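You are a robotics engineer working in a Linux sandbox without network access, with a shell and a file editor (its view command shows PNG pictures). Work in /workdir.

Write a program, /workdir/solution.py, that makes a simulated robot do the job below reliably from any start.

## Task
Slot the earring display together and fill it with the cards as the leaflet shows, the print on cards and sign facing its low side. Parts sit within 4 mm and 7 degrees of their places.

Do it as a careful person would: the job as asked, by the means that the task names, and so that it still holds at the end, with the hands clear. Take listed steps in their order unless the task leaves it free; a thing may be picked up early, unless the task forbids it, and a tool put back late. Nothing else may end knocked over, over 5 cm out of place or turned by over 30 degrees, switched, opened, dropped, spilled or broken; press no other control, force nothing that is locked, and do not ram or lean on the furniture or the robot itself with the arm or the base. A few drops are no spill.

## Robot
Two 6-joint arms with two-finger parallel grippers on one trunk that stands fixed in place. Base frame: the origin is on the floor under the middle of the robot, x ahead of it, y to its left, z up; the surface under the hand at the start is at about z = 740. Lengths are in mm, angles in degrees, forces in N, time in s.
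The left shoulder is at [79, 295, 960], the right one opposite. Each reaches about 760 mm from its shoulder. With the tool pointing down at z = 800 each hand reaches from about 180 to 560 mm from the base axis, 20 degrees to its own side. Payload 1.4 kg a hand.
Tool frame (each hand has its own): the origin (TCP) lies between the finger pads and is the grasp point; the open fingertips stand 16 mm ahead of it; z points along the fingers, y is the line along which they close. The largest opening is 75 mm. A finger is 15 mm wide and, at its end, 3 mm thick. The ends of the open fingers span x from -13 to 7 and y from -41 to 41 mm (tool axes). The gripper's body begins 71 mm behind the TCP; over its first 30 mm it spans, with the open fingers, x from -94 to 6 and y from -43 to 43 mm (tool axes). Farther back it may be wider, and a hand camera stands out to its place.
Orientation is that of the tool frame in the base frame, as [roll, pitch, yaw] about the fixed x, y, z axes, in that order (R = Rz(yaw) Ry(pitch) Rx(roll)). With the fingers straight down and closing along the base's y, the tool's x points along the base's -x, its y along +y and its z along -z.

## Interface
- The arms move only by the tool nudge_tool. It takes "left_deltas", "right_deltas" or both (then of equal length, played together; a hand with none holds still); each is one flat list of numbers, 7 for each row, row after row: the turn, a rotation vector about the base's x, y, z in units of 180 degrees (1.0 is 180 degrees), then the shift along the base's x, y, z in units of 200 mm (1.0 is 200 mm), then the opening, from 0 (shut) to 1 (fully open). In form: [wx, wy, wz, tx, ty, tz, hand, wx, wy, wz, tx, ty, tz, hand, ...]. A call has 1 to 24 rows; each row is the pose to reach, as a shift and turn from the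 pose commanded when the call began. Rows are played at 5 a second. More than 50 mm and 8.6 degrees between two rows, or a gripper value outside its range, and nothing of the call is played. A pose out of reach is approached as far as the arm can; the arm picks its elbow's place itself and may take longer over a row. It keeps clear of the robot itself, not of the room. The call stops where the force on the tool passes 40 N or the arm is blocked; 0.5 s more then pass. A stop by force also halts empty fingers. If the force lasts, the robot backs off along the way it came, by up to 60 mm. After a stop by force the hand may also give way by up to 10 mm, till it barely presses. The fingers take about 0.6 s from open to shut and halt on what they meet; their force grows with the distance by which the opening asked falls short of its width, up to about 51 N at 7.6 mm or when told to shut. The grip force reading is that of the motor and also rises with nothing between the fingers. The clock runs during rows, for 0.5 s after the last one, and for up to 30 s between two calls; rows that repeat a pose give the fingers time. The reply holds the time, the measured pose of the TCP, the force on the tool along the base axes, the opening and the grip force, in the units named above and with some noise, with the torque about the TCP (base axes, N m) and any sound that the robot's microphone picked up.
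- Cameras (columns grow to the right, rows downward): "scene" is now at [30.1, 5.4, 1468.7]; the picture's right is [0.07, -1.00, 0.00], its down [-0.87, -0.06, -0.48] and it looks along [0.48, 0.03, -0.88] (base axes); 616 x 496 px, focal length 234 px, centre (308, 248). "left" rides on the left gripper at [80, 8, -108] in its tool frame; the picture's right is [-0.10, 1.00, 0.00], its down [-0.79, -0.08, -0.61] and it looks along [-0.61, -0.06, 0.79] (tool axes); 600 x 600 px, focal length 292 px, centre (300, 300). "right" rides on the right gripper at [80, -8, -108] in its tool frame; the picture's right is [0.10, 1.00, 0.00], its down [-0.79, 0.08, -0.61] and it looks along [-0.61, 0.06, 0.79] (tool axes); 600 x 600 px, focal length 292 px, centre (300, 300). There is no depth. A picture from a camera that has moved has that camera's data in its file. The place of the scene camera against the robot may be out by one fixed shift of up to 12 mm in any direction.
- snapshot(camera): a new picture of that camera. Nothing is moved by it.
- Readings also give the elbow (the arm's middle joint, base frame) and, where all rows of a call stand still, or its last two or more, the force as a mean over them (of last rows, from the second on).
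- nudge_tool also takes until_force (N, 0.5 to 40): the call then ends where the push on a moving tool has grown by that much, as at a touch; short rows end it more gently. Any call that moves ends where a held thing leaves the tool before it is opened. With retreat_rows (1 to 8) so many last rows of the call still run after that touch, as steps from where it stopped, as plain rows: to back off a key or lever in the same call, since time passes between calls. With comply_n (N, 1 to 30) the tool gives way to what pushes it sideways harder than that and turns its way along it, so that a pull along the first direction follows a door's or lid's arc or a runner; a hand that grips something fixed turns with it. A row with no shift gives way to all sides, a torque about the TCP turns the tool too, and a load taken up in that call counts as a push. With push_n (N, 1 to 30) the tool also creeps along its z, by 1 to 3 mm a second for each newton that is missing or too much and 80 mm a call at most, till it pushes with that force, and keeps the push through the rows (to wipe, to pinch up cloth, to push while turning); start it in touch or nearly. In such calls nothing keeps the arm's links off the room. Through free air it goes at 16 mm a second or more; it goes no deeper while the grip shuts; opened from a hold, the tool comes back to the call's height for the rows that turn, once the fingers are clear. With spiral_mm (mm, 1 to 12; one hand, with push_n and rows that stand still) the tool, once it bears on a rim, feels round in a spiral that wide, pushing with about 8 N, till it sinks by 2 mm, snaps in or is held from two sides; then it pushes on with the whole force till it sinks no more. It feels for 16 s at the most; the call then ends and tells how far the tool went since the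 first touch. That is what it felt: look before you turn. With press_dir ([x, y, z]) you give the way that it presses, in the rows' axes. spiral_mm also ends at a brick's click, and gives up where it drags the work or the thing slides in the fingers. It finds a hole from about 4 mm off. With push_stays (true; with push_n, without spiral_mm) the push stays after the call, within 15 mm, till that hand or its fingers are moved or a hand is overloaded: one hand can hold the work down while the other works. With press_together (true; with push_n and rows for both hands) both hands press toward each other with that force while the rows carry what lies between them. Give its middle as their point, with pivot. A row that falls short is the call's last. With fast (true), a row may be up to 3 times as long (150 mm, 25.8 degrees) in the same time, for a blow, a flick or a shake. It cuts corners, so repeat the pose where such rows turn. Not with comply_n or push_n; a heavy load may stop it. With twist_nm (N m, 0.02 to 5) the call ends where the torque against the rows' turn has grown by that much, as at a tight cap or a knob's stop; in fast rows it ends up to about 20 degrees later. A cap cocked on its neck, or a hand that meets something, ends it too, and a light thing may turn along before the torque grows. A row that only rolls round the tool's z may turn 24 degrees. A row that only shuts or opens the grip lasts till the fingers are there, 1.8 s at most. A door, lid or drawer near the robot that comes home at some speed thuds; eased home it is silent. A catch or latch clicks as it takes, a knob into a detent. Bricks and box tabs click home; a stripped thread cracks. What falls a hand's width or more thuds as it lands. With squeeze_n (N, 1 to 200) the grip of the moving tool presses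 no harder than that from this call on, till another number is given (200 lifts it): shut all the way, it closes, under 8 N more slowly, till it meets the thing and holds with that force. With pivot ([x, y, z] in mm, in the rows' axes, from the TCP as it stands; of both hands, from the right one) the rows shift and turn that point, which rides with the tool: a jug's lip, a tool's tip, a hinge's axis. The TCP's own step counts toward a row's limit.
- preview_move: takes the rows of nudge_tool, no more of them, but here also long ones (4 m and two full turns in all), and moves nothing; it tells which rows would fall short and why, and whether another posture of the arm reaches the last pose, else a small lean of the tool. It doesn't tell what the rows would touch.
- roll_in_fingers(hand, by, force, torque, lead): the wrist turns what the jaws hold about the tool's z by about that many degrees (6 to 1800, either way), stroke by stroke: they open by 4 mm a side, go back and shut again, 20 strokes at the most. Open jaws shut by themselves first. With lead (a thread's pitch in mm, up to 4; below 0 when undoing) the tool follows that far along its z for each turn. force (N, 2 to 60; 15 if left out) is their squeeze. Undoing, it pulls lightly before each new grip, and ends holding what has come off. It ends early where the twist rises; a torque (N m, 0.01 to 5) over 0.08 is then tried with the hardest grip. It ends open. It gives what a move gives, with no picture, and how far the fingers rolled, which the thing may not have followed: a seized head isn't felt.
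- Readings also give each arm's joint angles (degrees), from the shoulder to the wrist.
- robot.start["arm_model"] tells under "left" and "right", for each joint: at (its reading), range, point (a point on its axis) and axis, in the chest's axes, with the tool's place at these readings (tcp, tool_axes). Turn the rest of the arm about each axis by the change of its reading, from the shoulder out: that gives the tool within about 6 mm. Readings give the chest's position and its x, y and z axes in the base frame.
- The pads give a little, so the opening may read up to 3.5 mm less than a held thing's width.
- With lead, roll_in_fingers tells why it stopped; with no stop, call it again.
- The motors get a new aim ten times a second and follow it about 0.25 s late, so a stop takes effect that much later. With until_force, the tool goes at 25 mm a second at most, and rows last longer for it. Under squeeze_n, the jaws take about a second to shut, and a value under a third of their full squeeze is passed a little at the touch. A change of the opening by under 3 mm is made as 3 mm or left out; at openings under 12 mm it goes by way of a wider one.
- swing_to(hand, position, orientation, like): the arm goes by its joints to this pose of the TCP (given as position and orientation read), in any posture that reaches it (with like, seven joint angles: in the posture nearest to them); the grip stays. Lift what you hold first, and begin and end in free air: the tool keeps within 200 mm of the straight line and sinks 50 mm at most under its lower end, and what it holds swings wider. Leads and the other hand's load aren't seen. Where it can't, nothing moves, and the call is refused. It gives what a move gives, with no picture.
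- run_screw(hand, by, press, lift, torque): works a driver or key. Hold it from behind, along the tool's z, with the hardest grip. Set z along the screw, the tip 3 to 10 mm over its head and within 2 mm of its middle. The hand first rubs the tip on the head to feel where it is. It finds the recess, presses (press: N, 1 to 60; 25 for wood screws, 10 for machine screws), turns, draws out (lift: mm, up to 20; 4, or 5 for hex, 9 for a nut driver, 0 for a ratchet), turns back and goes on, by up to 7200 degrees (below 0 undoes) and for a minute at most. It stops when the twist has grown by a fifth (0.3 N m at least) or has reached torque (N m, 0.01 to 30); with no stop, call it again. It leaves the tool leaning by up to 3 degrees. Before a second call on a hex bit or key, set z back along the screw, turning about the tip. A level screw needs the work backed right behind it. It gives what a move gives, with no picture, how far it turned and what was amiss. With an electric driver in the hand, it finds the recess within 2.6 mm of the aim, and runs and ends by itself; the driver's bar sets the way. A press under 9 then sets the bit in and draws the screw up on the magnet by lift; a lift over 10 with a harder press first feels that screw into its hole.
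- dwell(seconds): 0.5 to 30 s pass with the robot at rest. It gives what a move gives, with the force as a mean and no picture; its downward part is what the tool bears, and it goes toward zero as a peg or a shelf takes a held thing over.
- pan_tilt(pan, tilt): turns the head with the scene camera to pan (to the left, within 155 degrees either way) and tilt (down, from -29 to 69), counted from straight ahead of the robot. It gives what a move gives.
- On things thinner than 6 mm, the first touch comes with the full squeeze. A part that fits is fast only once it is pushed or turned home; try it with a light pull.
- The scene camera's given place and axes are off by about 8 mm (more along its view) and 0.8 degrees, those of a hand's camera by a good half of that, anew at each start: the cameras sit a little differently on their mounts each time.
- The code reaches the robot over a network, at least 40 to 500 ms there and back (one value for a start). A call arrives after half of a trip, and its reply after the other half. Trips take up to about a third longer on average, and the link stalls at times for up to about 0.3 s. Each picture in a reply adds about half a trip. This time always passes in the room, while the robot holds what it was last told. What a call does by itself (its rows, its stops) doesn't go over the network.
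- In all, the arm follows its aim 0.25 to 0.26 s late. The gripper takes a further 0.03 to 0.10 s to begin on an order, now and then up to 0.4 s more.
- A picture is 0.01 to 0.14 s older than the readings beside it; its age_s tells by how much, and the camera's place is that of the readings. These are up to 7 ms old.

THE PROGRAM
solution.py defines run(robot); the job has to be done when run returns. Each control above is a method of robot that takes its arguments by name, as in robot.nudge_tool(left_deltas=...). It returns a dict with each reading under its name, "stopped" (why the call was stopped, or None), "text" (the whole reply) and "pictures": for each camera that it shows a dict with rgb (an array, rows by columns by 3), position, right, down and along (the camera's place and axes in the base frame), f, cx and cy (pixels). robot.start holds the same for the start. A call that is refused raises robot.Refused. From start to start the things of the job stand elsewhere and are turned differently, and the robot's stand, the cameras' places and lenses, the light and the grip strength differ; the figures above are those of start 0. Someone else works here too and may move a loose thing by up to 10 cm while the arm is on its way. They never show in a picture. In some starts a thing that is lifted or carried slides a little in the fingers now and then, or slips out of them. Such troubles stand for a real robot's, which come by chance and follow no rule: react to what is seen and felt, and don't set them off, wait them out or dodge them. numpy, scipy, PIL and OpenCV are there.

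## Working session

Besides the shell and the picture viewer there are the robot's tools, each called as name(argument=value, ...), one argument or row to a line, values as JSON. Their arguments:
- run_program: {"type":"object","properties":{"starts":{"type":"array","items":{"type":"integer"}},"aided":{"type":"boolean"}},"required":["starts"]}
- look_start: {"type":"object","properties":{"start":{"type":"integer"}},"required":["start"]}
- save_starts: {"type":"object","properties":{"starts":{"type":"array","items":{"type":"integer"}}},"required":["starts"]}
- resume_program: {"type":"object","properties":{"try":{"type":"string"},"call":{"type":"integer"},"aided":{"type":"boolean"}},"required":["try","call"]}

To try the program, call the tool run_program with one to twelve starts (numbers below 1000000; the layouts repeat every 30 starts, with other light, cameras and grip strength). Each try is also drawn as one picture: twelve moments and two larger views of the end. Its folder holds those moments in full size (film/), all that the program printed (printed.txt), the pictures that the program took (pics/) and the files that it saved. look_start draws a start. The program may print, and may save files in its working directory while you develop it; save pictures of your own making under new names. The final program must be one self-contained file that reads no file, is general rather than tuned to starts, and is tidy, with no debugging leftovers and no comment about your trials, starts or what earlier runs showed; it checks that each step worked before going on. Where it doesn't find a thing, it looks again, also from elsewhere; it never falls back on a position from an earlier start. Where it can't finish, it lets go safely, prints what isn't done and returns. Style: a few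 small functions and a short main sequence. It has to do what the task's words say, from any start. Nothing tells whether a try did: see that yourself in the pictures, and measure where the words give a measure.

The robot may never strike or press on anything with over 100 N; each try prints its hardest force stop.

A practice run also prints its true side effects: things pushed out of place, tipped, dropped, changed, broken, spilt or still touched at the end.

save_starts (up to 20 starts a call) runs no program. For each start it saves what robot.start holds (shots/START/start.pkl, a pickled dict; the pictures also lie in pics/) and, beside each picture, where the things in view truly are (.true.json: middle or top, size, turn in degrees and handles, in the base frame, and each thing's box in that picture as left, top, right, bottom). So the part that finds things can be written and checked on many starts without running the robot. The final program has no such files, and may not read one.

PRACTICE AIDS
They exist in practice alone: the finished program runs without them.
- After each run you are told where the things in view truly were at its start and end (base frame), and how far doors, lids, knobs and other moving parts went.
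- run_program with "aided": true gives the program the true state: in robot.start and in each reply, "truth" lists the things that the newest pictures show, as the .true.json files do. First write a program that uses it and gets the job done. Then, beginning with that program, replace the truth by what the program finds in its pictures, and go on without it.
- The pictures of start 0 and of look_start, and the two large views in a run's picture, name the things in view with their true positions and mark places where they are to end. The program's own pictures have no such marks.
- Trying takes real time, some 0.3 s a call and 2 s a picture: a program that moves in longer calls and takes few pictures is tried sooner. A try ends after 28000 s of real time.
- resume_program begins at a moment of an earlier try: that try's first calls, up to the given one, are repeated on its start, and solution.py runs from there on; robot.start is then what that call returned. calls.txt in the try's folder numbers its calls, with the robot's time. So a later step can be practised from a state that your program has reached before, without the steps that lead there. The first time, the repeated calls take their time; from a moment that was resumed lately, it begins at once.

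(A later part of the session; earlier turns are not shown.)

```bash
cd /workdir && ls && wc -l src/*
```

```text
a1.py
a2.py
a3.py
a4.py
a5.py
anch.py
build.py
chk.py
core.py
dbg.py
dev.py
devcore.py
e1.py
e2.py
exp1.py
f1.py
f2.py
fake.py
feas.py
feas2.py
hm.py
kin.py
lib0.py
lk.py
lv.py
m1.py
m2.py
mk.sh
mont.py
opt.py
pics
runs
s1.py
shots
solution.py
src
start0
t1.py
t2.py
t3.py
t4.py
t5.py
tr.py
v
vis0.py
x.py
  174 src/p1_geometry.py
  204 src/p2_belief.py
  229 src/p3_vision.py
  100 src/p4_arm.py
  175 src/p5_bench.py
  118 src/p6_survey.py
  176 src/p7_handling.py
  198 src/p8_job.py
 1374 total
```

```bash
cd /workdir && cat src/p1_geometry* src/p2_belief*
```

```text
"""Slots the earring display together and fills it with its cards.

Every thing is a shape whose place is held in one Kalman filter, together with the errors of the
arms and cameras. Each picture corrects the filter where the shapes' edges are found in it.
Lengths are in mm, angles in degrees.
"""
import itertools
from collections import namedtuple

import cv2
import numpy as np
from numpy.linalg import inv, norm
from scipy.optimize import linear_sum_assignment

RAD = np.pi / 180


class Trouble(Exception):
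    """A step that could not be done."""


# ---------------------------------------------------------------- geometry

def pose(x=0.0, y=0.0, z=0.0, rx=0.0, ry=0.0, rz=0.0):
    """4 x 4 pose from a shift and a rotation vector."""
    M = np.eye(4)
    M[:3, :3] = cv2.Rodrigues(np.array([rx, ry, rz], float) * RAD)[0]
    M[:3, 3] = x, y, z
    return M


def unpose(M):
    return np.r_[M[:3, 3], cv2.Rodrigues(M[:3, :3])[0].ravel() / RAD]


def heading(M):
    return np.arctan2(M[1, 0], M[0, 0]) / RAD


def raised(M, height):
    return pose(z=height) @ M


def level(M):
    """The pose without its lean."""
    return pose(*M[:3, 3], rz=heading(M))


def moved(M, points):
    return points @ M[:3, :3].T + M[:3, 3]


def unit(v):
    return v / np.maximum(norm(v, axis=-1, keepdims=True), 1e-9)


def adjoint(M):
    """Takes a small move in the axes of M to the same move in the axes of its parent."""
    A = np.zeros((6, 6))
    A[:3, :3] = A[3:, 3:] = M[:3, :3]
    A[:3, 3:] = np.cross(M[:3, 3], M[:3, :3].T).T * RAD
    return A


FACES = [(0, 1, 3, 2), (4, 6, 7, 5), (0, 4, 5, 1), (2, 3, 7, 6), (0, 2, 6, 4), (1, 5, 7, 3)]
NOTHING = np.zeros((0, 8, 3))


def block(xs, ys, zs):
    """A solid is the array of its eight corners."""
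    return np.array(list(itertools.product(xs, ys, zs)), float)


def taper(low, high):
    """The solid between two rectangles (xs, ys, z)."""
    return np.array([(r[0][i], r[1][j], r[2]) for i in (0, 1) for j in (0, 1) for r in (low, high)], float)


def planes(solids):
    faces = solids[:, FACES]
    middle = faces.mean(2)
    normal = unit(np.cross(faces[:, :, 2] - faces[:, :, 0], faces[:, :, 3] - faces[:, :, 1]))
    normal *= np.sign((normal * (middle - solids.mean(1)[:, None])).sum(2))[..., None]
    return normal, (normal * middle).sum(2)


def gap(these, those, enough=40.0):
    """A lower bound of the least distance between two sets of solids, below 0 where they overlap."""
    apart = np.maximum(these.min(1)[:, None] - those.max(1), those.min(1) - these.max(1)[:, None]).max(2)
    i, j = np.nonzero(apart < enough)
    best = apart[i, j]
    for solids, k, corners in ((these, i, those[j]), (those, j, these[i])):
        used, k = np.unique(k, return_inverse=True)
        normal, offset = planes(solids[used])
        best = np.maximum(best, ((normal[k] @ corners.transpose(0, 2, 1)).min(2) - offset[k]).max(1))
    return best.min(initial=enough)


def hidden(eye, points, solids):
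    """Which points the solids hide from the eye."""
    normal, offset = planes(solids)
    room = (offset - 0.12 - normal @ eye)[..., None]
    rate = normal @ (points - eye).T + 1e-9
    enter = np.where(rate < 0, room / rate, 0).max(1, initial=0)
    leave = np.where(rate > 0, room / rate, 1).min(1, initial=1)
    return (enter < leave).any(0)


# ---------------------------------------------------------------- shapes

class Shape:
    """Solids, and points on their edges with the edge's direction and its two faces' normals and widths."""

    def __init__(self, solids, edges):
        self.solids = np.array(solids)
        rows = []
        for number, (a, b, first, second, widths) in enumerate(edges):
            a, b = np.array(a, float), np.array(b, float)
            count = int(np.clip(norm(b - a) / 3, 1, 50))
            rows += [np.r_[a + (b - a) * (k + 0.5) / count, unit(b - a), first, second, widths, number]
                     for k in range(count)]
        rows = np.array(rows)
        self.points, self.along = rows[:, :3], rows[:, 3:6]
        self.normals, self.widths, self.edge = rows[:, 6:12].reshape(-1, 2, 3), rows[:, 12:14], rows[:, 14].astype(int)


def board(xs, tops, thickness, bottom=0.0):
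    """A board standing in the x-z plane, whose top steps from each x to the next."""
    ys = (-thickness / 2, thickness / 2)
    steps = list(zip(xs, xs[1:], tops))
    outline = np.array([(xs[0], 0, bottom)] + [(x, 0, top) for a, b, top in steps for x in (a, b)] + [(xs[-1], 0, bottom)], float)
    runs = np.roll(outline, -1, 0) - outline
    outward = unit(np.cross(runs, (0, 1, 0)))
    edges = []
    for k, (a, run) in enumerate(zip(outline, runs)):
        for y in ys:
            edges.append((a + (0, y, 0), a + run + (0, y, 0), (0, np.sign(y), 0), outward[k], (15, thickness)))
        if run @ outward[k - 1] < 0:
            edges.append((a + (0, ys[0], 0), a + (0, ys[1], 0), outward[k - 1], outward[k], (norm(runs[k - 1]), norm(run))))
    shape = Shape([block((a, b), ys, (bottom, top)) for a, b, top in steps], edges)
    shape.size = np.array([xs[-1] - xs[0], thickness, max(tops)])
    return shape


def slab(length, thickness, height, bottom=0.0):
    return board((-length / 2, length / 2), (height,), thickness, bottom)


def jaws(opening):
    """The fingers' solids in the tool frame."""
    tip, knee, root = ((-6.5, 5.5), (0, 2.8), 16), ((-30, 5.5), (0, 7.5), -11), ((-94, 6), (0, 27), -55)
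    finger = np.array([taper(knee, tip), taper(root, knee)]) + (0, opening / 2, 0)
    return np.concatenate([finger, finger * (1, -1, 1)])


def fingers(opening):
    """The fingers, with the outline that their own camera sees."""
    outer = np.array([(5.1, 3.1, 14), (5.3, 7.5, -11.2), (5.6, 18.5, -38)]) + (0, opening / 2, 0)
    inner = np.array([(-7.7, 0.1, 14), (-18.7, 0.2, 2.2), (-46.4, 1.85, -30)]) + (0, opening / 2, 0)
    edges = []
    for side, k in itertools.product((-1, 1), (0, 1)):
        edges.append((*outer[k:k + 2] * (1, side, 1), (1, 0, 0), (0, side, 0), (9, 9)))
        edges.append((*inner[k:k + 2] * (1, side, 1), (0, -side, 0), (-1, 0, 0), (40, 9)))
    return Shape(jaws(opening), edges)


BASE = slab(232, 160, 22, 2)
SIDE = board((-70, -61.3, -42.7, -30, -17.3, 1.3, 14, 26.7, 45.3, 54, 60.2, 63.8, 70),
             (36, 29, 36, 66, 59, 66, 96, 89, 96, 176, 162, 176), 6)
RAIL = slab(228, 18, 18)
CARD = slab(42, 1.5, 58)
SIGN = slab(216, 3, 44)
CARD_HOLDER = slab(194, 156, 16)
SIDE_HOLDER = slab(232, 144, 18.3)


# ---------------------------------------------------------------- what is believed of places

class Belief:
    """Kalman filter over the errors of all places."""

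    def __init__(self):
        self.x, self.P = np.zeros(0), np.zeros((0, 0))

    def add(self, sigma):
        index = np.arange(len(sigma)) + len(self.x)
        self.x, self.P = np.pad(self.x, (0, len(sigma))), np.pad(self.P, (0, len(sigma)))
        self.fade(index, 0, sigma)
        return index

    def fade(self, index, keep, sigma):
        """Keep a share of what is known of these errors, and add new doubt."""
        keep = keep * np.ones(len(index))
        self.x[index] *= keep
        self.P[index] *= keep[:, None]
        self.P[:, index] *= keep
        self.P[index, index] += np.square(sigma)

    def between(self, a, b):
        """The pose of b as seen from a, and how it changes with the errors (in the axes of b)."""
        (A, Ja), (B, Jb) = a.place(), b.place()
        return inv(A) @ B, adjoint(inv(B)) @ (Jb - Ja)

    def spread(self, a, b):
        H = self.between(a, b)[1]
        return H @ self.P @ H.T

    def observe(self, a, b, seen, information, pull=0.0):
        """Take in that b was seen at this pose from a."""
        before = self.x.copy()
        for _ in range(3):
            now, H = self.between(a, b)
            gain = self.P @ H.T @ inv(information @ H @ self.P @ H.T + np.eye(6))
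            self.x = before + gain @ (pull + information @ (unpose(inv(now) @ seen) + H @ (self.x - before)))
        self.P = self.P - gain @ information @ H @ self.P
        self.P = (self.P + self.P.T) / 2


class Frame:
    """A place, known roughly against its parent."""

    def __init__(self, belief, parent, local, sigma):
        self.belief, self.parent, self.local = belief, parent, local
        self.index = belief.add(sigma)

    def put(self, parent, local, sigma):
        self.parent, self.local = parent, local
        self.belief.fade(self.index, 0, sigma)

    def doubt(self, sigma):
        self.belief.fade(self.index, 1, sigma)

    @property
    def seat(self):
        return self.local @ pose(*self.belief.x[self.index])

    @property
    def pose(self):
        return self.parent.pose @ self.seat if self.parent else self.seat

    def place(self):
        M, J = self.parent.place() if self.parent else (np.eye(4), np.zeros((6, len(self.belief.x))))
        M = M @ self.seat
        J[:, self.index] = adjoint(M)
        return M, J


class Thing(Frame):
    def __init__(self, name, shape, colour, parent, local, sigma):
        super().__init__(parent.belief, parent, local, sigma)
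        self.name, self.shape, self.colour = name, shape, colour

    @property
    def solids(self):
        return moved(self.pose, self.shape.solids)

    @property
    def bearer(self):
        """The lowest of the things that it stands on, or itself."""
        return self.parent.bearer if isinstance(self.parent, Thing) else self


# ---------------------------------------------------------------- the arms' build

LINKS = np.array([(0, 0, 0), (20, 0, 0), (0, 0, 264), (-60, 0, 245), (0, 0, 74), (0, 0, 0)], float)
AXES = np.array([(0, 0, 1), (0, 1, 0), (0, 1, 0), (0, 1, 0), (-1, 0, 0), (0, 0, 1)], float)
TOOL = pose(44, 0, 166.3)
LOWEST, HIGHEST = np.array([(-120, -80, 28, -87, -87, -117), (120, 115, 168, 87, 87, 117)], float)
MASSES = ((1, 1.2, (0, 0, 130)), (2, 1.0, (-50, 0, 140)), (3, 0.4, (0, 0, 60)), (5, 0.8, (8, 0, 70)))
PALM = np.array([block((-94, 6), (-47, 47), (-92, -55)), block((-78, -10), (-34, 34), (-205, -92)),
                 block((-10, 102), (-22, 22), (-140, -98))])
FOREARM = np.array([block((-100, 20), (-40, 40), (-30, 285))])
WRIST = np.array([block((-40, 40), (-42, 42), (-30, 110))])


def chain(shoulder, q):
    """The poses of the six joints and of the tool."""
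    poses = [shoulder]
    for link, axis, angle in zip(LINKS, AXES, q):
        poses.append(poses[-1] @ pose(*link, *(axis * angle)))
    return poses[1:] + [poses[-1] @ TOOL]


def angles(shoulder, tool):
    """The joint angles for a tool pose; out of reach, the elbow's goes on below its limit."""
    wrist = inv(shoulder) @ tool @ inv(TOOL)
    turn = np.arctan2(wrist[1, 3], wrist[0, 3]) / RAD
    wrist = pose(rz=-turn) @ wrist
    pitch, lean = np.arctan2(wrist[0, 2], wrist[2, 2]) % (2 * np.pi), np.arcsin(np.clip(wrist[1, 2], -1, 1))
    out, up = wrist[0, 3] - LINKS[1, 0] - LINKS[4, 2] * np.sin(pitch), wrist[2, 3] - LINKS[4, 2] * np.cos(pitch)
    upper, lower, reach = LINKS[2, 2], norm(LINKS[3]), np.hypot(out, up)
    bend = np.arccos(np.clip((reach ** 2 - upper ** 2 - lower ** 2) / (2 * upper * lower), -1, 1))
    lift = np.arctan2(out, up) - np.arctan2(lower * np.sin(bend), upper + lower * np.cos(bend))
    bend += np.arctan2(-LINKS[3, 0], LINKS[3, 2]) - max(reach - upper - lower, 0) * RAD
    roll = np.arctan2(wrist[1, 0], wrist[1, 1])
    return np.r_[turn, np.array([lift, bend, pitch - lift - bend, lean, roll]) / RAD]


def weight_torques(poses):
    torque = np.zeros(6)
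    for joint, mass, centre in MASSES:
        for k in range(joint + 1):
            lever, axis = moved(poses[joint], np.array(centre)) - poses[k][:3, 3], poses[k][:3, :3] @ AXES[k]
            torque[k] += mass * 0.0098 * (lever[0] * axis[1] - lever[1] * axis[0])
    return torque


def pose_read(reply, name):
    roll, pitch, yaw = reply[name + "_orientation"]
    return pose(*reply[name + "_position"], rz=yaw) @ pose(ry=pitch) @ pose(rx=roll)


def camera_read(picture):
    M = np.eye(4)
    M[:3] = np.c_[picture["right"], picture["down"], picture["along"], picture["position"]]
    return pose(*unpose(M))


class Linkage:
    """An arm as a place: where its tool truly is, given the joint readings."""
    OFFSET = (0.7, 1.0, 1.0, 2.5, 2.2, 2.5)
    SAG = (0.01, 0.1, 0.15, 0.6, 1.0, 0.5)
    SLACK = np.array([0.1, 0.1, 0.12, 0.2, 0.25, 0.25])

    def __init__(self, belief, name, start):
        self.belief, self.name = belief, name
        self.shoulder = pose(60, 300 if name == "left" else -300, 960)
        self.root = Frame(belief, None, self.shoulder, (12, 10, 6, 0.4, 0.6, 0.1))
        self.offset, self.sag, self.slack = belief.add(self.OFFSET), belief.add(self.SAG), belief.add(self.SLACK)
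        self.mount = inv(pose_read(start, name)) @ camera_read(start["pictures"][name])
        self.camera = Frame(belief, self, self.mount, (4, 4, 6, 0.3, 0.3, 0.3))
        self.fingers = Thing("fingers", None, "black", self, np.eye(4), np.full(6, 0.03))
        self.q = np.zeros(6)
        self.read(pose_read(start, name), start[name + "_gripper_width"])

    def read(self, tool, opening=None):
        q = angles(self.shoulder, tool)
        keep = np.exp(-abs(q - self.q) / 6)
        self.belief.fade(self.slack, keep, self.SLACK * np.sqrt(1 - keep ** 2))
        self.q, self.torque = q, weight_torques(chain(self.shoulder, q))
        if opening is not None:
            self.opening, self.fingers.shape = opening, fingers(opening)

    def error(self, torque):
        x = self.belief.x
        return x[self.offset] + x[self.slack] + x[self.sag] * torque

    @property
    def true_q(self):
        return self.q + self.error(self.torque)

    @property
    def pose(self):
        return chain(self.root.pose, self.true_q)[-1]

    def place(self):
        root, J = self.root.place()
        poses = chain(root, self.true_q)
        twists = np.array([adjoint(M)[:, 3:] @ axis for M, axis in zip(poses, AXES)]).T
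        J[:, self.offset] = J[:, self.slack] = twists
        J[:, self.sag] = twists * self.torque
        return poses[-1], J

    def joints(self, tool):
        return angles(self.root.pose, tool)

    def tool(self, q):
        return chain(self.root.pose, q)[-1]

    def leeway(self, q):
        """How far these true joint angles are from the limits."""
        q = q - self.belief.x[self.offset]
        return min((q - LOWEST).min(), (HIGHEST - q).min())

    def body(self, q, hand):
        """The solids of the arm at these true joint angles: the hand's, two of the palm, the camera, the links."""
        poses = chain(self.root.pose, q)
        return np.concatenate([moved(poses[6], hand), moved(poses[6], PALM), moved(poses[3], WRIST), moved(poses[2], FOREARM)])
```

```bash
cd /workdir && cat src/p3_vision* src/p4_arm*
```

```text
# ---------------------------------------------------------------- finding edges in pictures

# log(red / green), log(blue / green), and how far from these a colour may be
COLOURS = {"wood": (0.25, -0.42, 0.25), "walnut": (0.25, -0.22, 0.25), "white": (0.08, -0.13, 0.18),
           "red": (1.0, -0.15, 0.55), "yellow": (0.22, -1.1, 0.5), "green": (-0.42, -0.65, 0.4),
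           "blue": (-0.05, 0.15, 0.3), "black": (0.06, -0.1, 0.3), "table": (-0.12, -0.10, 0.16)}


def likeness(rgb, colour):
    """From 0 to 1: how well pixels go with a colour, whatever the shade."""
    red, blue, room = COLOURS[colour]
    logs = np.log(np.maximum(rgb, 0) + 6)
    off = ((logs[..., 0] - logs[..., 1] - red) ** 2 + (logs[..., 2] - logs[..., 1] - blue) ** 2) / room ** 2
    like = 1 / (1 + off ** 2)
    if colour in ("black", "white"):
        bright = np.clip((rgb[..., 1] - 55) / 30, 0, 1)
        like *= bright if colour == "white" else 1 - bright
    return like


class Lens:
    def __init__(self, f=292.0, cx=300.0, cy=300.0):
        self.f, self.centre = f, np.array([cx, cy]) - 0.5

    def project(self, points):
        return points[..., :2] / np.maximum(points[..., 2:], 1) * self.f + self.centre


class View(Lens):
    """A picture with its camera."""

    def __init__(self, picture, camera):
        super().__init__(picture["f"], picture["cx"], picture["cy"])
        self.camera, self.rgb = camera, cv2.GaussianBlur(picture["rgb"].astype(np.float32), (0, 0), 0.5)

    def at(self, pixels):
        pixels = pixels.astype(np.float32)
        return cv2.remap(self.rgb, pixels[..., 0], pixels[..., 1], cv2.INTER_LINEAR, borderMode=cv2.BORDER_REPLICATE)


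class Outline:
    """The edge points of a shape that a view shows, and how a small move of the shape shifts them."""

    def __init__(self, view, shape, seen, solids):
        R, eye = seen[:3, :3], inv(seen)[:3, 3]
        points = moved(seen, shape.points)
        pixels = view.project(points)
        facing = ((eye - shape.points)[:, None] * shape.normals).sum(2) > 0
        rays = points / np.maximum(points[:, 2:], 1)
        line = np.cross(rays, shape.along @ R.T)
        line /= np.maximum(norm(line[:, :2], axis=1, keepdims=True), 1e-6)
        rate = line @ R * view.f / np.maximum(points[:, 2:], 1)
        faces = -(rate[:, None] * shape.normals[:, ::-1]).sum(2) * shape.widths
        outward = -np.sign(np.where(facing[:, 0], faces[:, 0], faces[:, 1]))[:, None]
        crease = facing.all(1)
        keep = (facing.any(1) & (points[:, 2] > 30) & (pixels > 4).all(1) & (pixels < 2 * view.centre - 4).all(1)
                & ~(crease & (abs(faces).min(1) < 2.5)) & (norm(np.cross(unit(points), shape.along @ R.T), axis=1) > 0.15))
        if len(solids) and keep.any():
            keep[keep] = ~hidden(eye, shape.points[keep], solids)
        self.pixels, self.across, self.crease = pixels[keep], (line[:, :2] * outward)[keep], crease[keep]
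        self.points, rate = shape.points[keep], (rate * outward)[keep]
        self.rates = np.c_[rate, np.cross(self.points, rate) * RAD]
        self.edge = shape.edge[keep]
        self.mates = np.bincount(self.edge, minlength=1)[self.edge]
        self.share = self.mates ** -0.5 / max((self.mates ** -0.5).sum(), 1e-9)

    def information(self, found=1.0):
        weight = found / (0.16 + 0.05 * self.mates)
        return weight, self.rates.T @ (self.rates * weight[:, None])

    def search(self, view, colour, reach):
        """For each point, the offsets and merits of the likeliest edges across it."""
        steps = np.arange(-reach - 3, reach + 3.1, 0.5)
        pixels = self.pixels[:, None] + steps[:, None] * self.across[:, None]
        along = (self.across[:, ::-1] * (-1, 1))[:, None]
        rgb = (view.at(pixels - along) + view.at(pixels) + view.at(pixels + along)) / 3
        slope = norm(rgb[:, 6:-4] - rgb[:, 4:-6], axis=2)
        like = likeness(rgb, colour)
        inner, outer = np.maximum(like[:, 2:-10], like[:, :-12]), like[:, 10:-2]
        left, peak, right = slope[:, :-2], slope[:, 1:-1], slope[:, 2:]
        inner, outer = inner[:, :peak.shape[1]], outer[:, :peak.shape[1]]
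        contrast = (peak / (rgb[:, 6:-6].mean(2) + 30)) ** 2
        merit = contrast / (contrast + 0.07 ** 2) * ((peak > left) & (peak >= right))
        merit *= 0.1 + 0.9 * inner * np.where(self.crease[:, None], outer, 1 - 0.3 * outer)
        offsets = steps[6:-6] + 0.25 * (left - right) / np.minimum(left - 2 * peak + right, -1e-6)
        best = np.argsort(-merit, axis=1)[:, :2 + int(reach // 8)]
        return np.take_along_axis(offsets, best, 1), np.take_along_axis(merit, best, 1)


def align(outline, offsets, merits, root, prior, reach):
    """The moves (as root @ z, z near prior) that lay most of an outline on found edges, the best first."""
    A = outline.rates @ root
    blur = max(reach / 8, 0.6)

    def match(z, width):
        return merits / (1 + ((offsets - (z @ A.T)[..., None]) / width) ** 2) ** 2

    def worth(z, width):
        return 60 * match(z, width).max(2) @ outline.share - 0.5 * ((z - prior) ** 2).sum(1)

    z = np.zeros((1, 6))
    if reach > 3:
        tried = prior + 1.3 * np.random.default_rng(0).normal(size=(int(40 * reach), 6))
        z = np.r_[z, tried[np.argsort(-worth(tried, 2 * blur))[:int(6 + reach ** 2 / 40)]]]
    for width in np.geomspace(1.3 * blur + 0.4, 1, 10):
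        found = match(z, width)
        target = (found ** 2 * offsets).sum(2) / ((found ** 2).sum(2) + 1e-12)
        weight = outline.information()[0] * found.max(2) / width ** 2
        z = np.linalg.solve(A.T @ (weight[..., None] * A) + np.eye(6), ((weight * target) @ A + prior)[..., None])[..., 0]
    found, chosen = match(z, 1.5).max(2), []
    for k in np.argsort(-worth(z, 1)):
        if len(chosen) < 1 + reach // 12 and all(abs(A @ (z[k] - z[other])).max() > 3 for other in chosen):
            chosen.append(k)
    return [(z[k], found[k], target[k]) for k in chosen]


def fit(view, thing, solids, least=0.3):
    """Find a thing near where it is believed to be and correct the belief. Gives the share of its outline found."""
    belief = thing.belief
    root = np.linalg.cholesky(belief.spread(view.camera, thing) + 1e-6 * np.eye(6))
    solids = moved(inv(thing.pose), solids)

    def refine(seen, total, limit):
        outline = Outline(view, thing.shape, seen, solids)
        if len(outline.pixels) >= 6:
            reach = np.clip(np.ceil(3 * norm(outline.rates @ root, axis=1).max() + 1), 3, limit)
            for z, found, target in align(outline, *outline.search(view, thing.colour, reach), root, -total, reach):
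                if limit > 3:
                    yield from refine(seen @ pose(*(root @ z)), total + z, 20 if reach > 40 else 6 if reach > 6 else 3)
                else:
                    yield found @ outline.share, (total + z) @ (total + z), seen, outline, found, target
    results = list(refine(belief.between(view.camera, thing)[0], np.zeros(6), 100))
    if not results:
        return None
    quality, surprise, seen, outline, found, target = max(results, key=lambda r: 120 * r[0] - r[1])
    if quality < least or surprise > 50:
        return 0.0
    weight, information = outline.information(found)
    belief.observe(view.camera, thing, seen, information, outline.rates.T @ (weight * target))
    return quality


# ---------------------------------------------------------------- finding things on the table

TABLE_Z = 740.0
CELL = 3.0
CORNER = np.array([90.0, -750.0])
CELLS = np.dstack(np.mgrid[:300, :500]) * CELL + CORNER


def cell_of(points):
    index = np.clip(np.round((points[..., :2] - CORNER) / CELL).astype(int), 0, np.array(CELLS.shape[:2]) - 1)
    return index[..., 0], index[..., 1]


def grown(mask, size):
    cells = 2 * int(abs(size) / CELL) + 1
    disc = cv2.getStructuringElement(cv2.MORPH_ELLIPSE, (cells, cells))
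    return (cv2.dilate if size > 0 else cv2.erode)(mask.astype(np.float32), disc)


def from_above(view, height, solids):
    """The picture laid on a level over the table, and the cells that the solids leave in sight."""
    world = inv(view.camera.pose)
    points = moved(world, np.dstack([CELLS, np.full(CELLS.shape[:2], TABLE_Z + height)]))
    pixels = view.project(points).astype(np.float32)
    sight = np.ones(view.rgb.shape[:2], np.uint8)
    for corners in moved(world, solids):
        if corners[:, 2].min() > 5:
            cv2.fillConvexPoly(sight, cv2.convexHull(view.project(corners).round().astype(np.int32)), 0)
    sight = cv2.remap(sight, pixels[..., 0], pixels[..., 1], cv2.INTER_NEAREST)
    return view.at(pixels), (sight > 0) & (points[..., 2] > 50)


def bare(rgb, sight):
    """The cells that show the bare table, and the table's usual brightness."""
    logs = np.log(cv2.blur(rgb, (2, 2)) + 6)
    looks = logs - logs[..., 1:2] * (1, 0, 1)
    weight = sight * likeness(rgb, "table") * (norm(CELLS - (430, 0), axis=2) < 400)
    usual = np.median(looks[weight >= 0.6 * weight.max()], 0)
    return (abs(looks - usual) < (0.07, 0.45, 0.1)).all(2), np.exp(usual[1]) - 6


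def candidates(view, thing, solids, count=5):
    """The likeliest places on the table of a block of this thing's size and colour."""
    length, width, height = thing.shape.size
    rgb, sight = from_above(view, height, solids)
    table, brightness = bare(rgb, sight)
    shade = rgb[..., 1] / brightness
    like = likeness(rgb, thing.colour) * np.clip((0.9 - shade if thing.colour == "walnut" else shade - 0.45) / 0.25, 0, 1)
    signed = (np.where(table, -1, like) * sight).astype(np.float32)
    reach = int(np.hypot(length, width) / 2 / CELL) + 8
    offsets = np.dstack(np.mgrid[-reach:reach + 1, -reach:reach + 1]) * CELL
    yaws, scores = np.arange(0, 180, 3), []
    for yaw in yaws:
        outside = (abs(offsets @ pose(rz=yaw)[:2, :2]) - (length / 2, width / 2)).max(2)
        inside, ring = (outside < -1) & (outside > -30), (outside > 4) & (outside < 16)
        kernel = (inside / inside.sum() - ring / ring.sum()).astype(np.float32)
        scores.append(cv2.filter2D(signed, -1, kernel, borderType=cv2.BORDER_CONSTANT))
    best, turn, places = np.max(scores, 0), np.argmax(scores, 0), []
    for _ in range(count):
        at = np.unravel_index(best.argmax(), best.shape)
        if best[at] > 0.5:
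            places.append((best[at], pose(*CELLS[at], rz=yaws[turn[at]])))
        best[norm(CELLS - CELLS[at], axis=2) < 0.5 * width + 15] = 0
    return places


def lay_of_land(view, known):
    """Where the table is free to lay things on, and how high unknown things may stand on it and beside it."""
    rgb, sight = from_above(view, 0, known)
    free = np.maximum(grown(grown(bare(rgb, sight)[0], -4), 4), grown(~sight & (abs(CELLS[..., 1]) < 650), 7))
    labels, stats = cv2.connectedComponentsWithStats(grown(grown(free, 13), -13).astype(np.uint8))[1:3]
    free = labels == 1 + stats[1:, cv2.CC_STAT_AREA].argmax()
    eye = view.camera.pose[:3, 3]
    standing, heights = ~free, np.zeros(free.shape)
    for height in range(20, 301, 20):
        heights[standing] = height
        standing = standing & ~free[cell_of(eye[:2] + (CELLS - eye[:2]) / (1 - height / (eye[2] - TABLE_Z)))]
    broad = grown(grown(free, -25), 25) > 0
    front = np.percentile(CELLS[broad.argmax(0), 0, 0][broad.any(0)], 50)
    middle = CELLS[..., 1][broad & (CELLS[..., 0] < front + 150)]
    beside = np.maximum(middle.min() - CELLS[..., 1], CELLS[..., 1] - middle.max())
    heights = np.where(beside > -50, np.minimum(heights, np.clip(1.5 * beside - 50, 30, 220)), heights)
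    heights = np.minimum(heights, np.maximum(0.5 * CELLS[..., 0], 200))
    heights[CELLS[..., 0] < front + 45] = 0
    return free, TABLE_Z + grown(heights, 7)


# ---------------------------------------------------------------- moving an arm

class Stopped(Trouble):
    """A move that the robot ended early."""


class Arm(Linkage):
    """Moves are given as true joint angles; the aim leads each joint by what its friction holds back."""
    FRICTION = np.array([0.08, 0.6, 0.25, 0.2, 0.15, 0.17])
    STIFFNESS = np.array([80, 80, 80, 10, 10, 10]) * RAD

    def __init__(self, robot, belief, name):
        super().__init__(belief, name, robot.start)
        self.robot, self.held, self.asked, self.claim = robot, None, 75.0, NOTHING
        self.aim, self.bias = self.q.copy(), np.zeros(6)
        self.rest = np.array([55 * np.sign(self.shoulder[1, 3]), -8, 98, 72, 0, 0])

    @property
    def hand(self):
        """The solids that ride on the tool."""
        solids = jaws(self.opening)
        return np.concatenate([solids, moved(self.held.seat, self.held.shape.solids)]) if self.held else solids

    @property
    def solids(self):
        return self.body(self.true_q, self.hand)

    def play(self, aims, **options):
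        for first in range(0, len(aims), 24):
            start, rows = chain(self.shoulder, self.aim)[-1], []
            for self.aim in aims[first:first + 24]:
                tool = chain(self.shoulder, self.aim)[-1]
                rows += [*unpose(tool @ inv(start))[3:] / 180, *(tool - start)[:3, 3] / 200, self.asked / 75]
            reply = self.robot.nudge_tool(**{self.name + "_deltas": [float(v) for v in rows]}, **options)
            self.read(pose_read(reply, self.name), reply[self.name + "_gripper_width"])
            self.force = np.array(reply[self.name + "_force"])
            if reply["stopped"]:
                self.aim = self.q + self.bias
                raise Stopped(f"the {self.name} arm was stopped: {reply['stopped']}")

    def steps(self, a, b, size):
        """Joint angles from a to b, so close that no part of the hand goes much farther than size between two."""
        turn = abs(b - a)[[0, 4, 5]].sum() + abs((b - a)[1:4].sum())
        count = int(max(norm((b - a) * (9, 8, 6, 5, 4, 3)) / size, turn / 8)) + 1
        return [a + (b - a) * (k + 1) / count for k in range(count)]

    def follow(self, way, pace=27.0, **options):
        """Go through these true joint angles in free air."""
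        aims, last, lead = [], self.aim, self.aim - self.q - self.bias
        before = self.true_q
        for q in way:
            lead = np.clip(lead + 3 * (q - before), -self.FRICTION, self.FRICTION)
            aim = q - self.error(weight_torques(chain(self.shoulder, q))) + self.bias + lead
            aims += self.steps(last, aim, pace)
            last, before = aim, q
        if len(aims) > 2:
            aims.insert(-1, (aims[-2] + 2 * aims[-1]) / 3)
        self.play(aims + [last], **options)
        return self.aim - self.q - self.bias - lead

    def step(self, tool, gain=1.0):
        """One small move towards a tool pose; a joint that stuck gets more the next time."""
        change = self.joints(tool) - self.true_q
        lead = self.aim - self.q - self.bias
        wanted = np.where(change > 0, np.maximum(lead, self.FRICTION), np.minimum(lead, -self.FRICTION))
        lead += (wanted - lead) * np.minimum(abs(change) / 0.15, 1)
        aim = self.q + self.bias + lead + gain * change
        self.play(self.steps(self.aim, aim, 12) + [aim])

    def settle(self, frame, goal, tolerance, tries=5):
        """Bring the tool, or a thing in it, to a pose."""
        seat = np.eye(4) if frame is self else frame.seat
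        for _ in range(tries):
            if (abs(unpose(inv(goal) @ frame.pose)) < tolerance).all():
                return
            self.step(goal @ inv(seat))

    def pull(self, tool):
        """Move the aim on by what the tool lacks of a pose, however far it trails."""
        aim = self.aim + self.joints(tool) - self.true_q
        self.play(self.steps(self.aim, aim, 12))

    def press(self, point, force):
        """Press straight down on a point, with a force."""
        poses = chain(self.root.pose, self.true_q)
        torque = np.array([np.cross(point - M[:3, 3], (0, 0, -force)) @ M[:3, :3] @ axis for M, axis in zip(poses, AXES)])
        lead = torque / 1000 / self.STIFFNESS
        aim = self.q + self.bias + lead + np.clip(lead, -self.FRICTION, self.FRICTION)
        self.play(self.steps(self.aim, aim, 12) + [aim])
        self.belief.fade(self.slack, 1, self.SLACK)

    def relax(self):
        """Stop pressing on whatever the hand touches."""
        self.play(self.steps(self.aim, self.q + self.bias, 12))

    def grip(self, opening, **options):
        self.asked = opening
        self.play([self.aim] * 3, **options)
```

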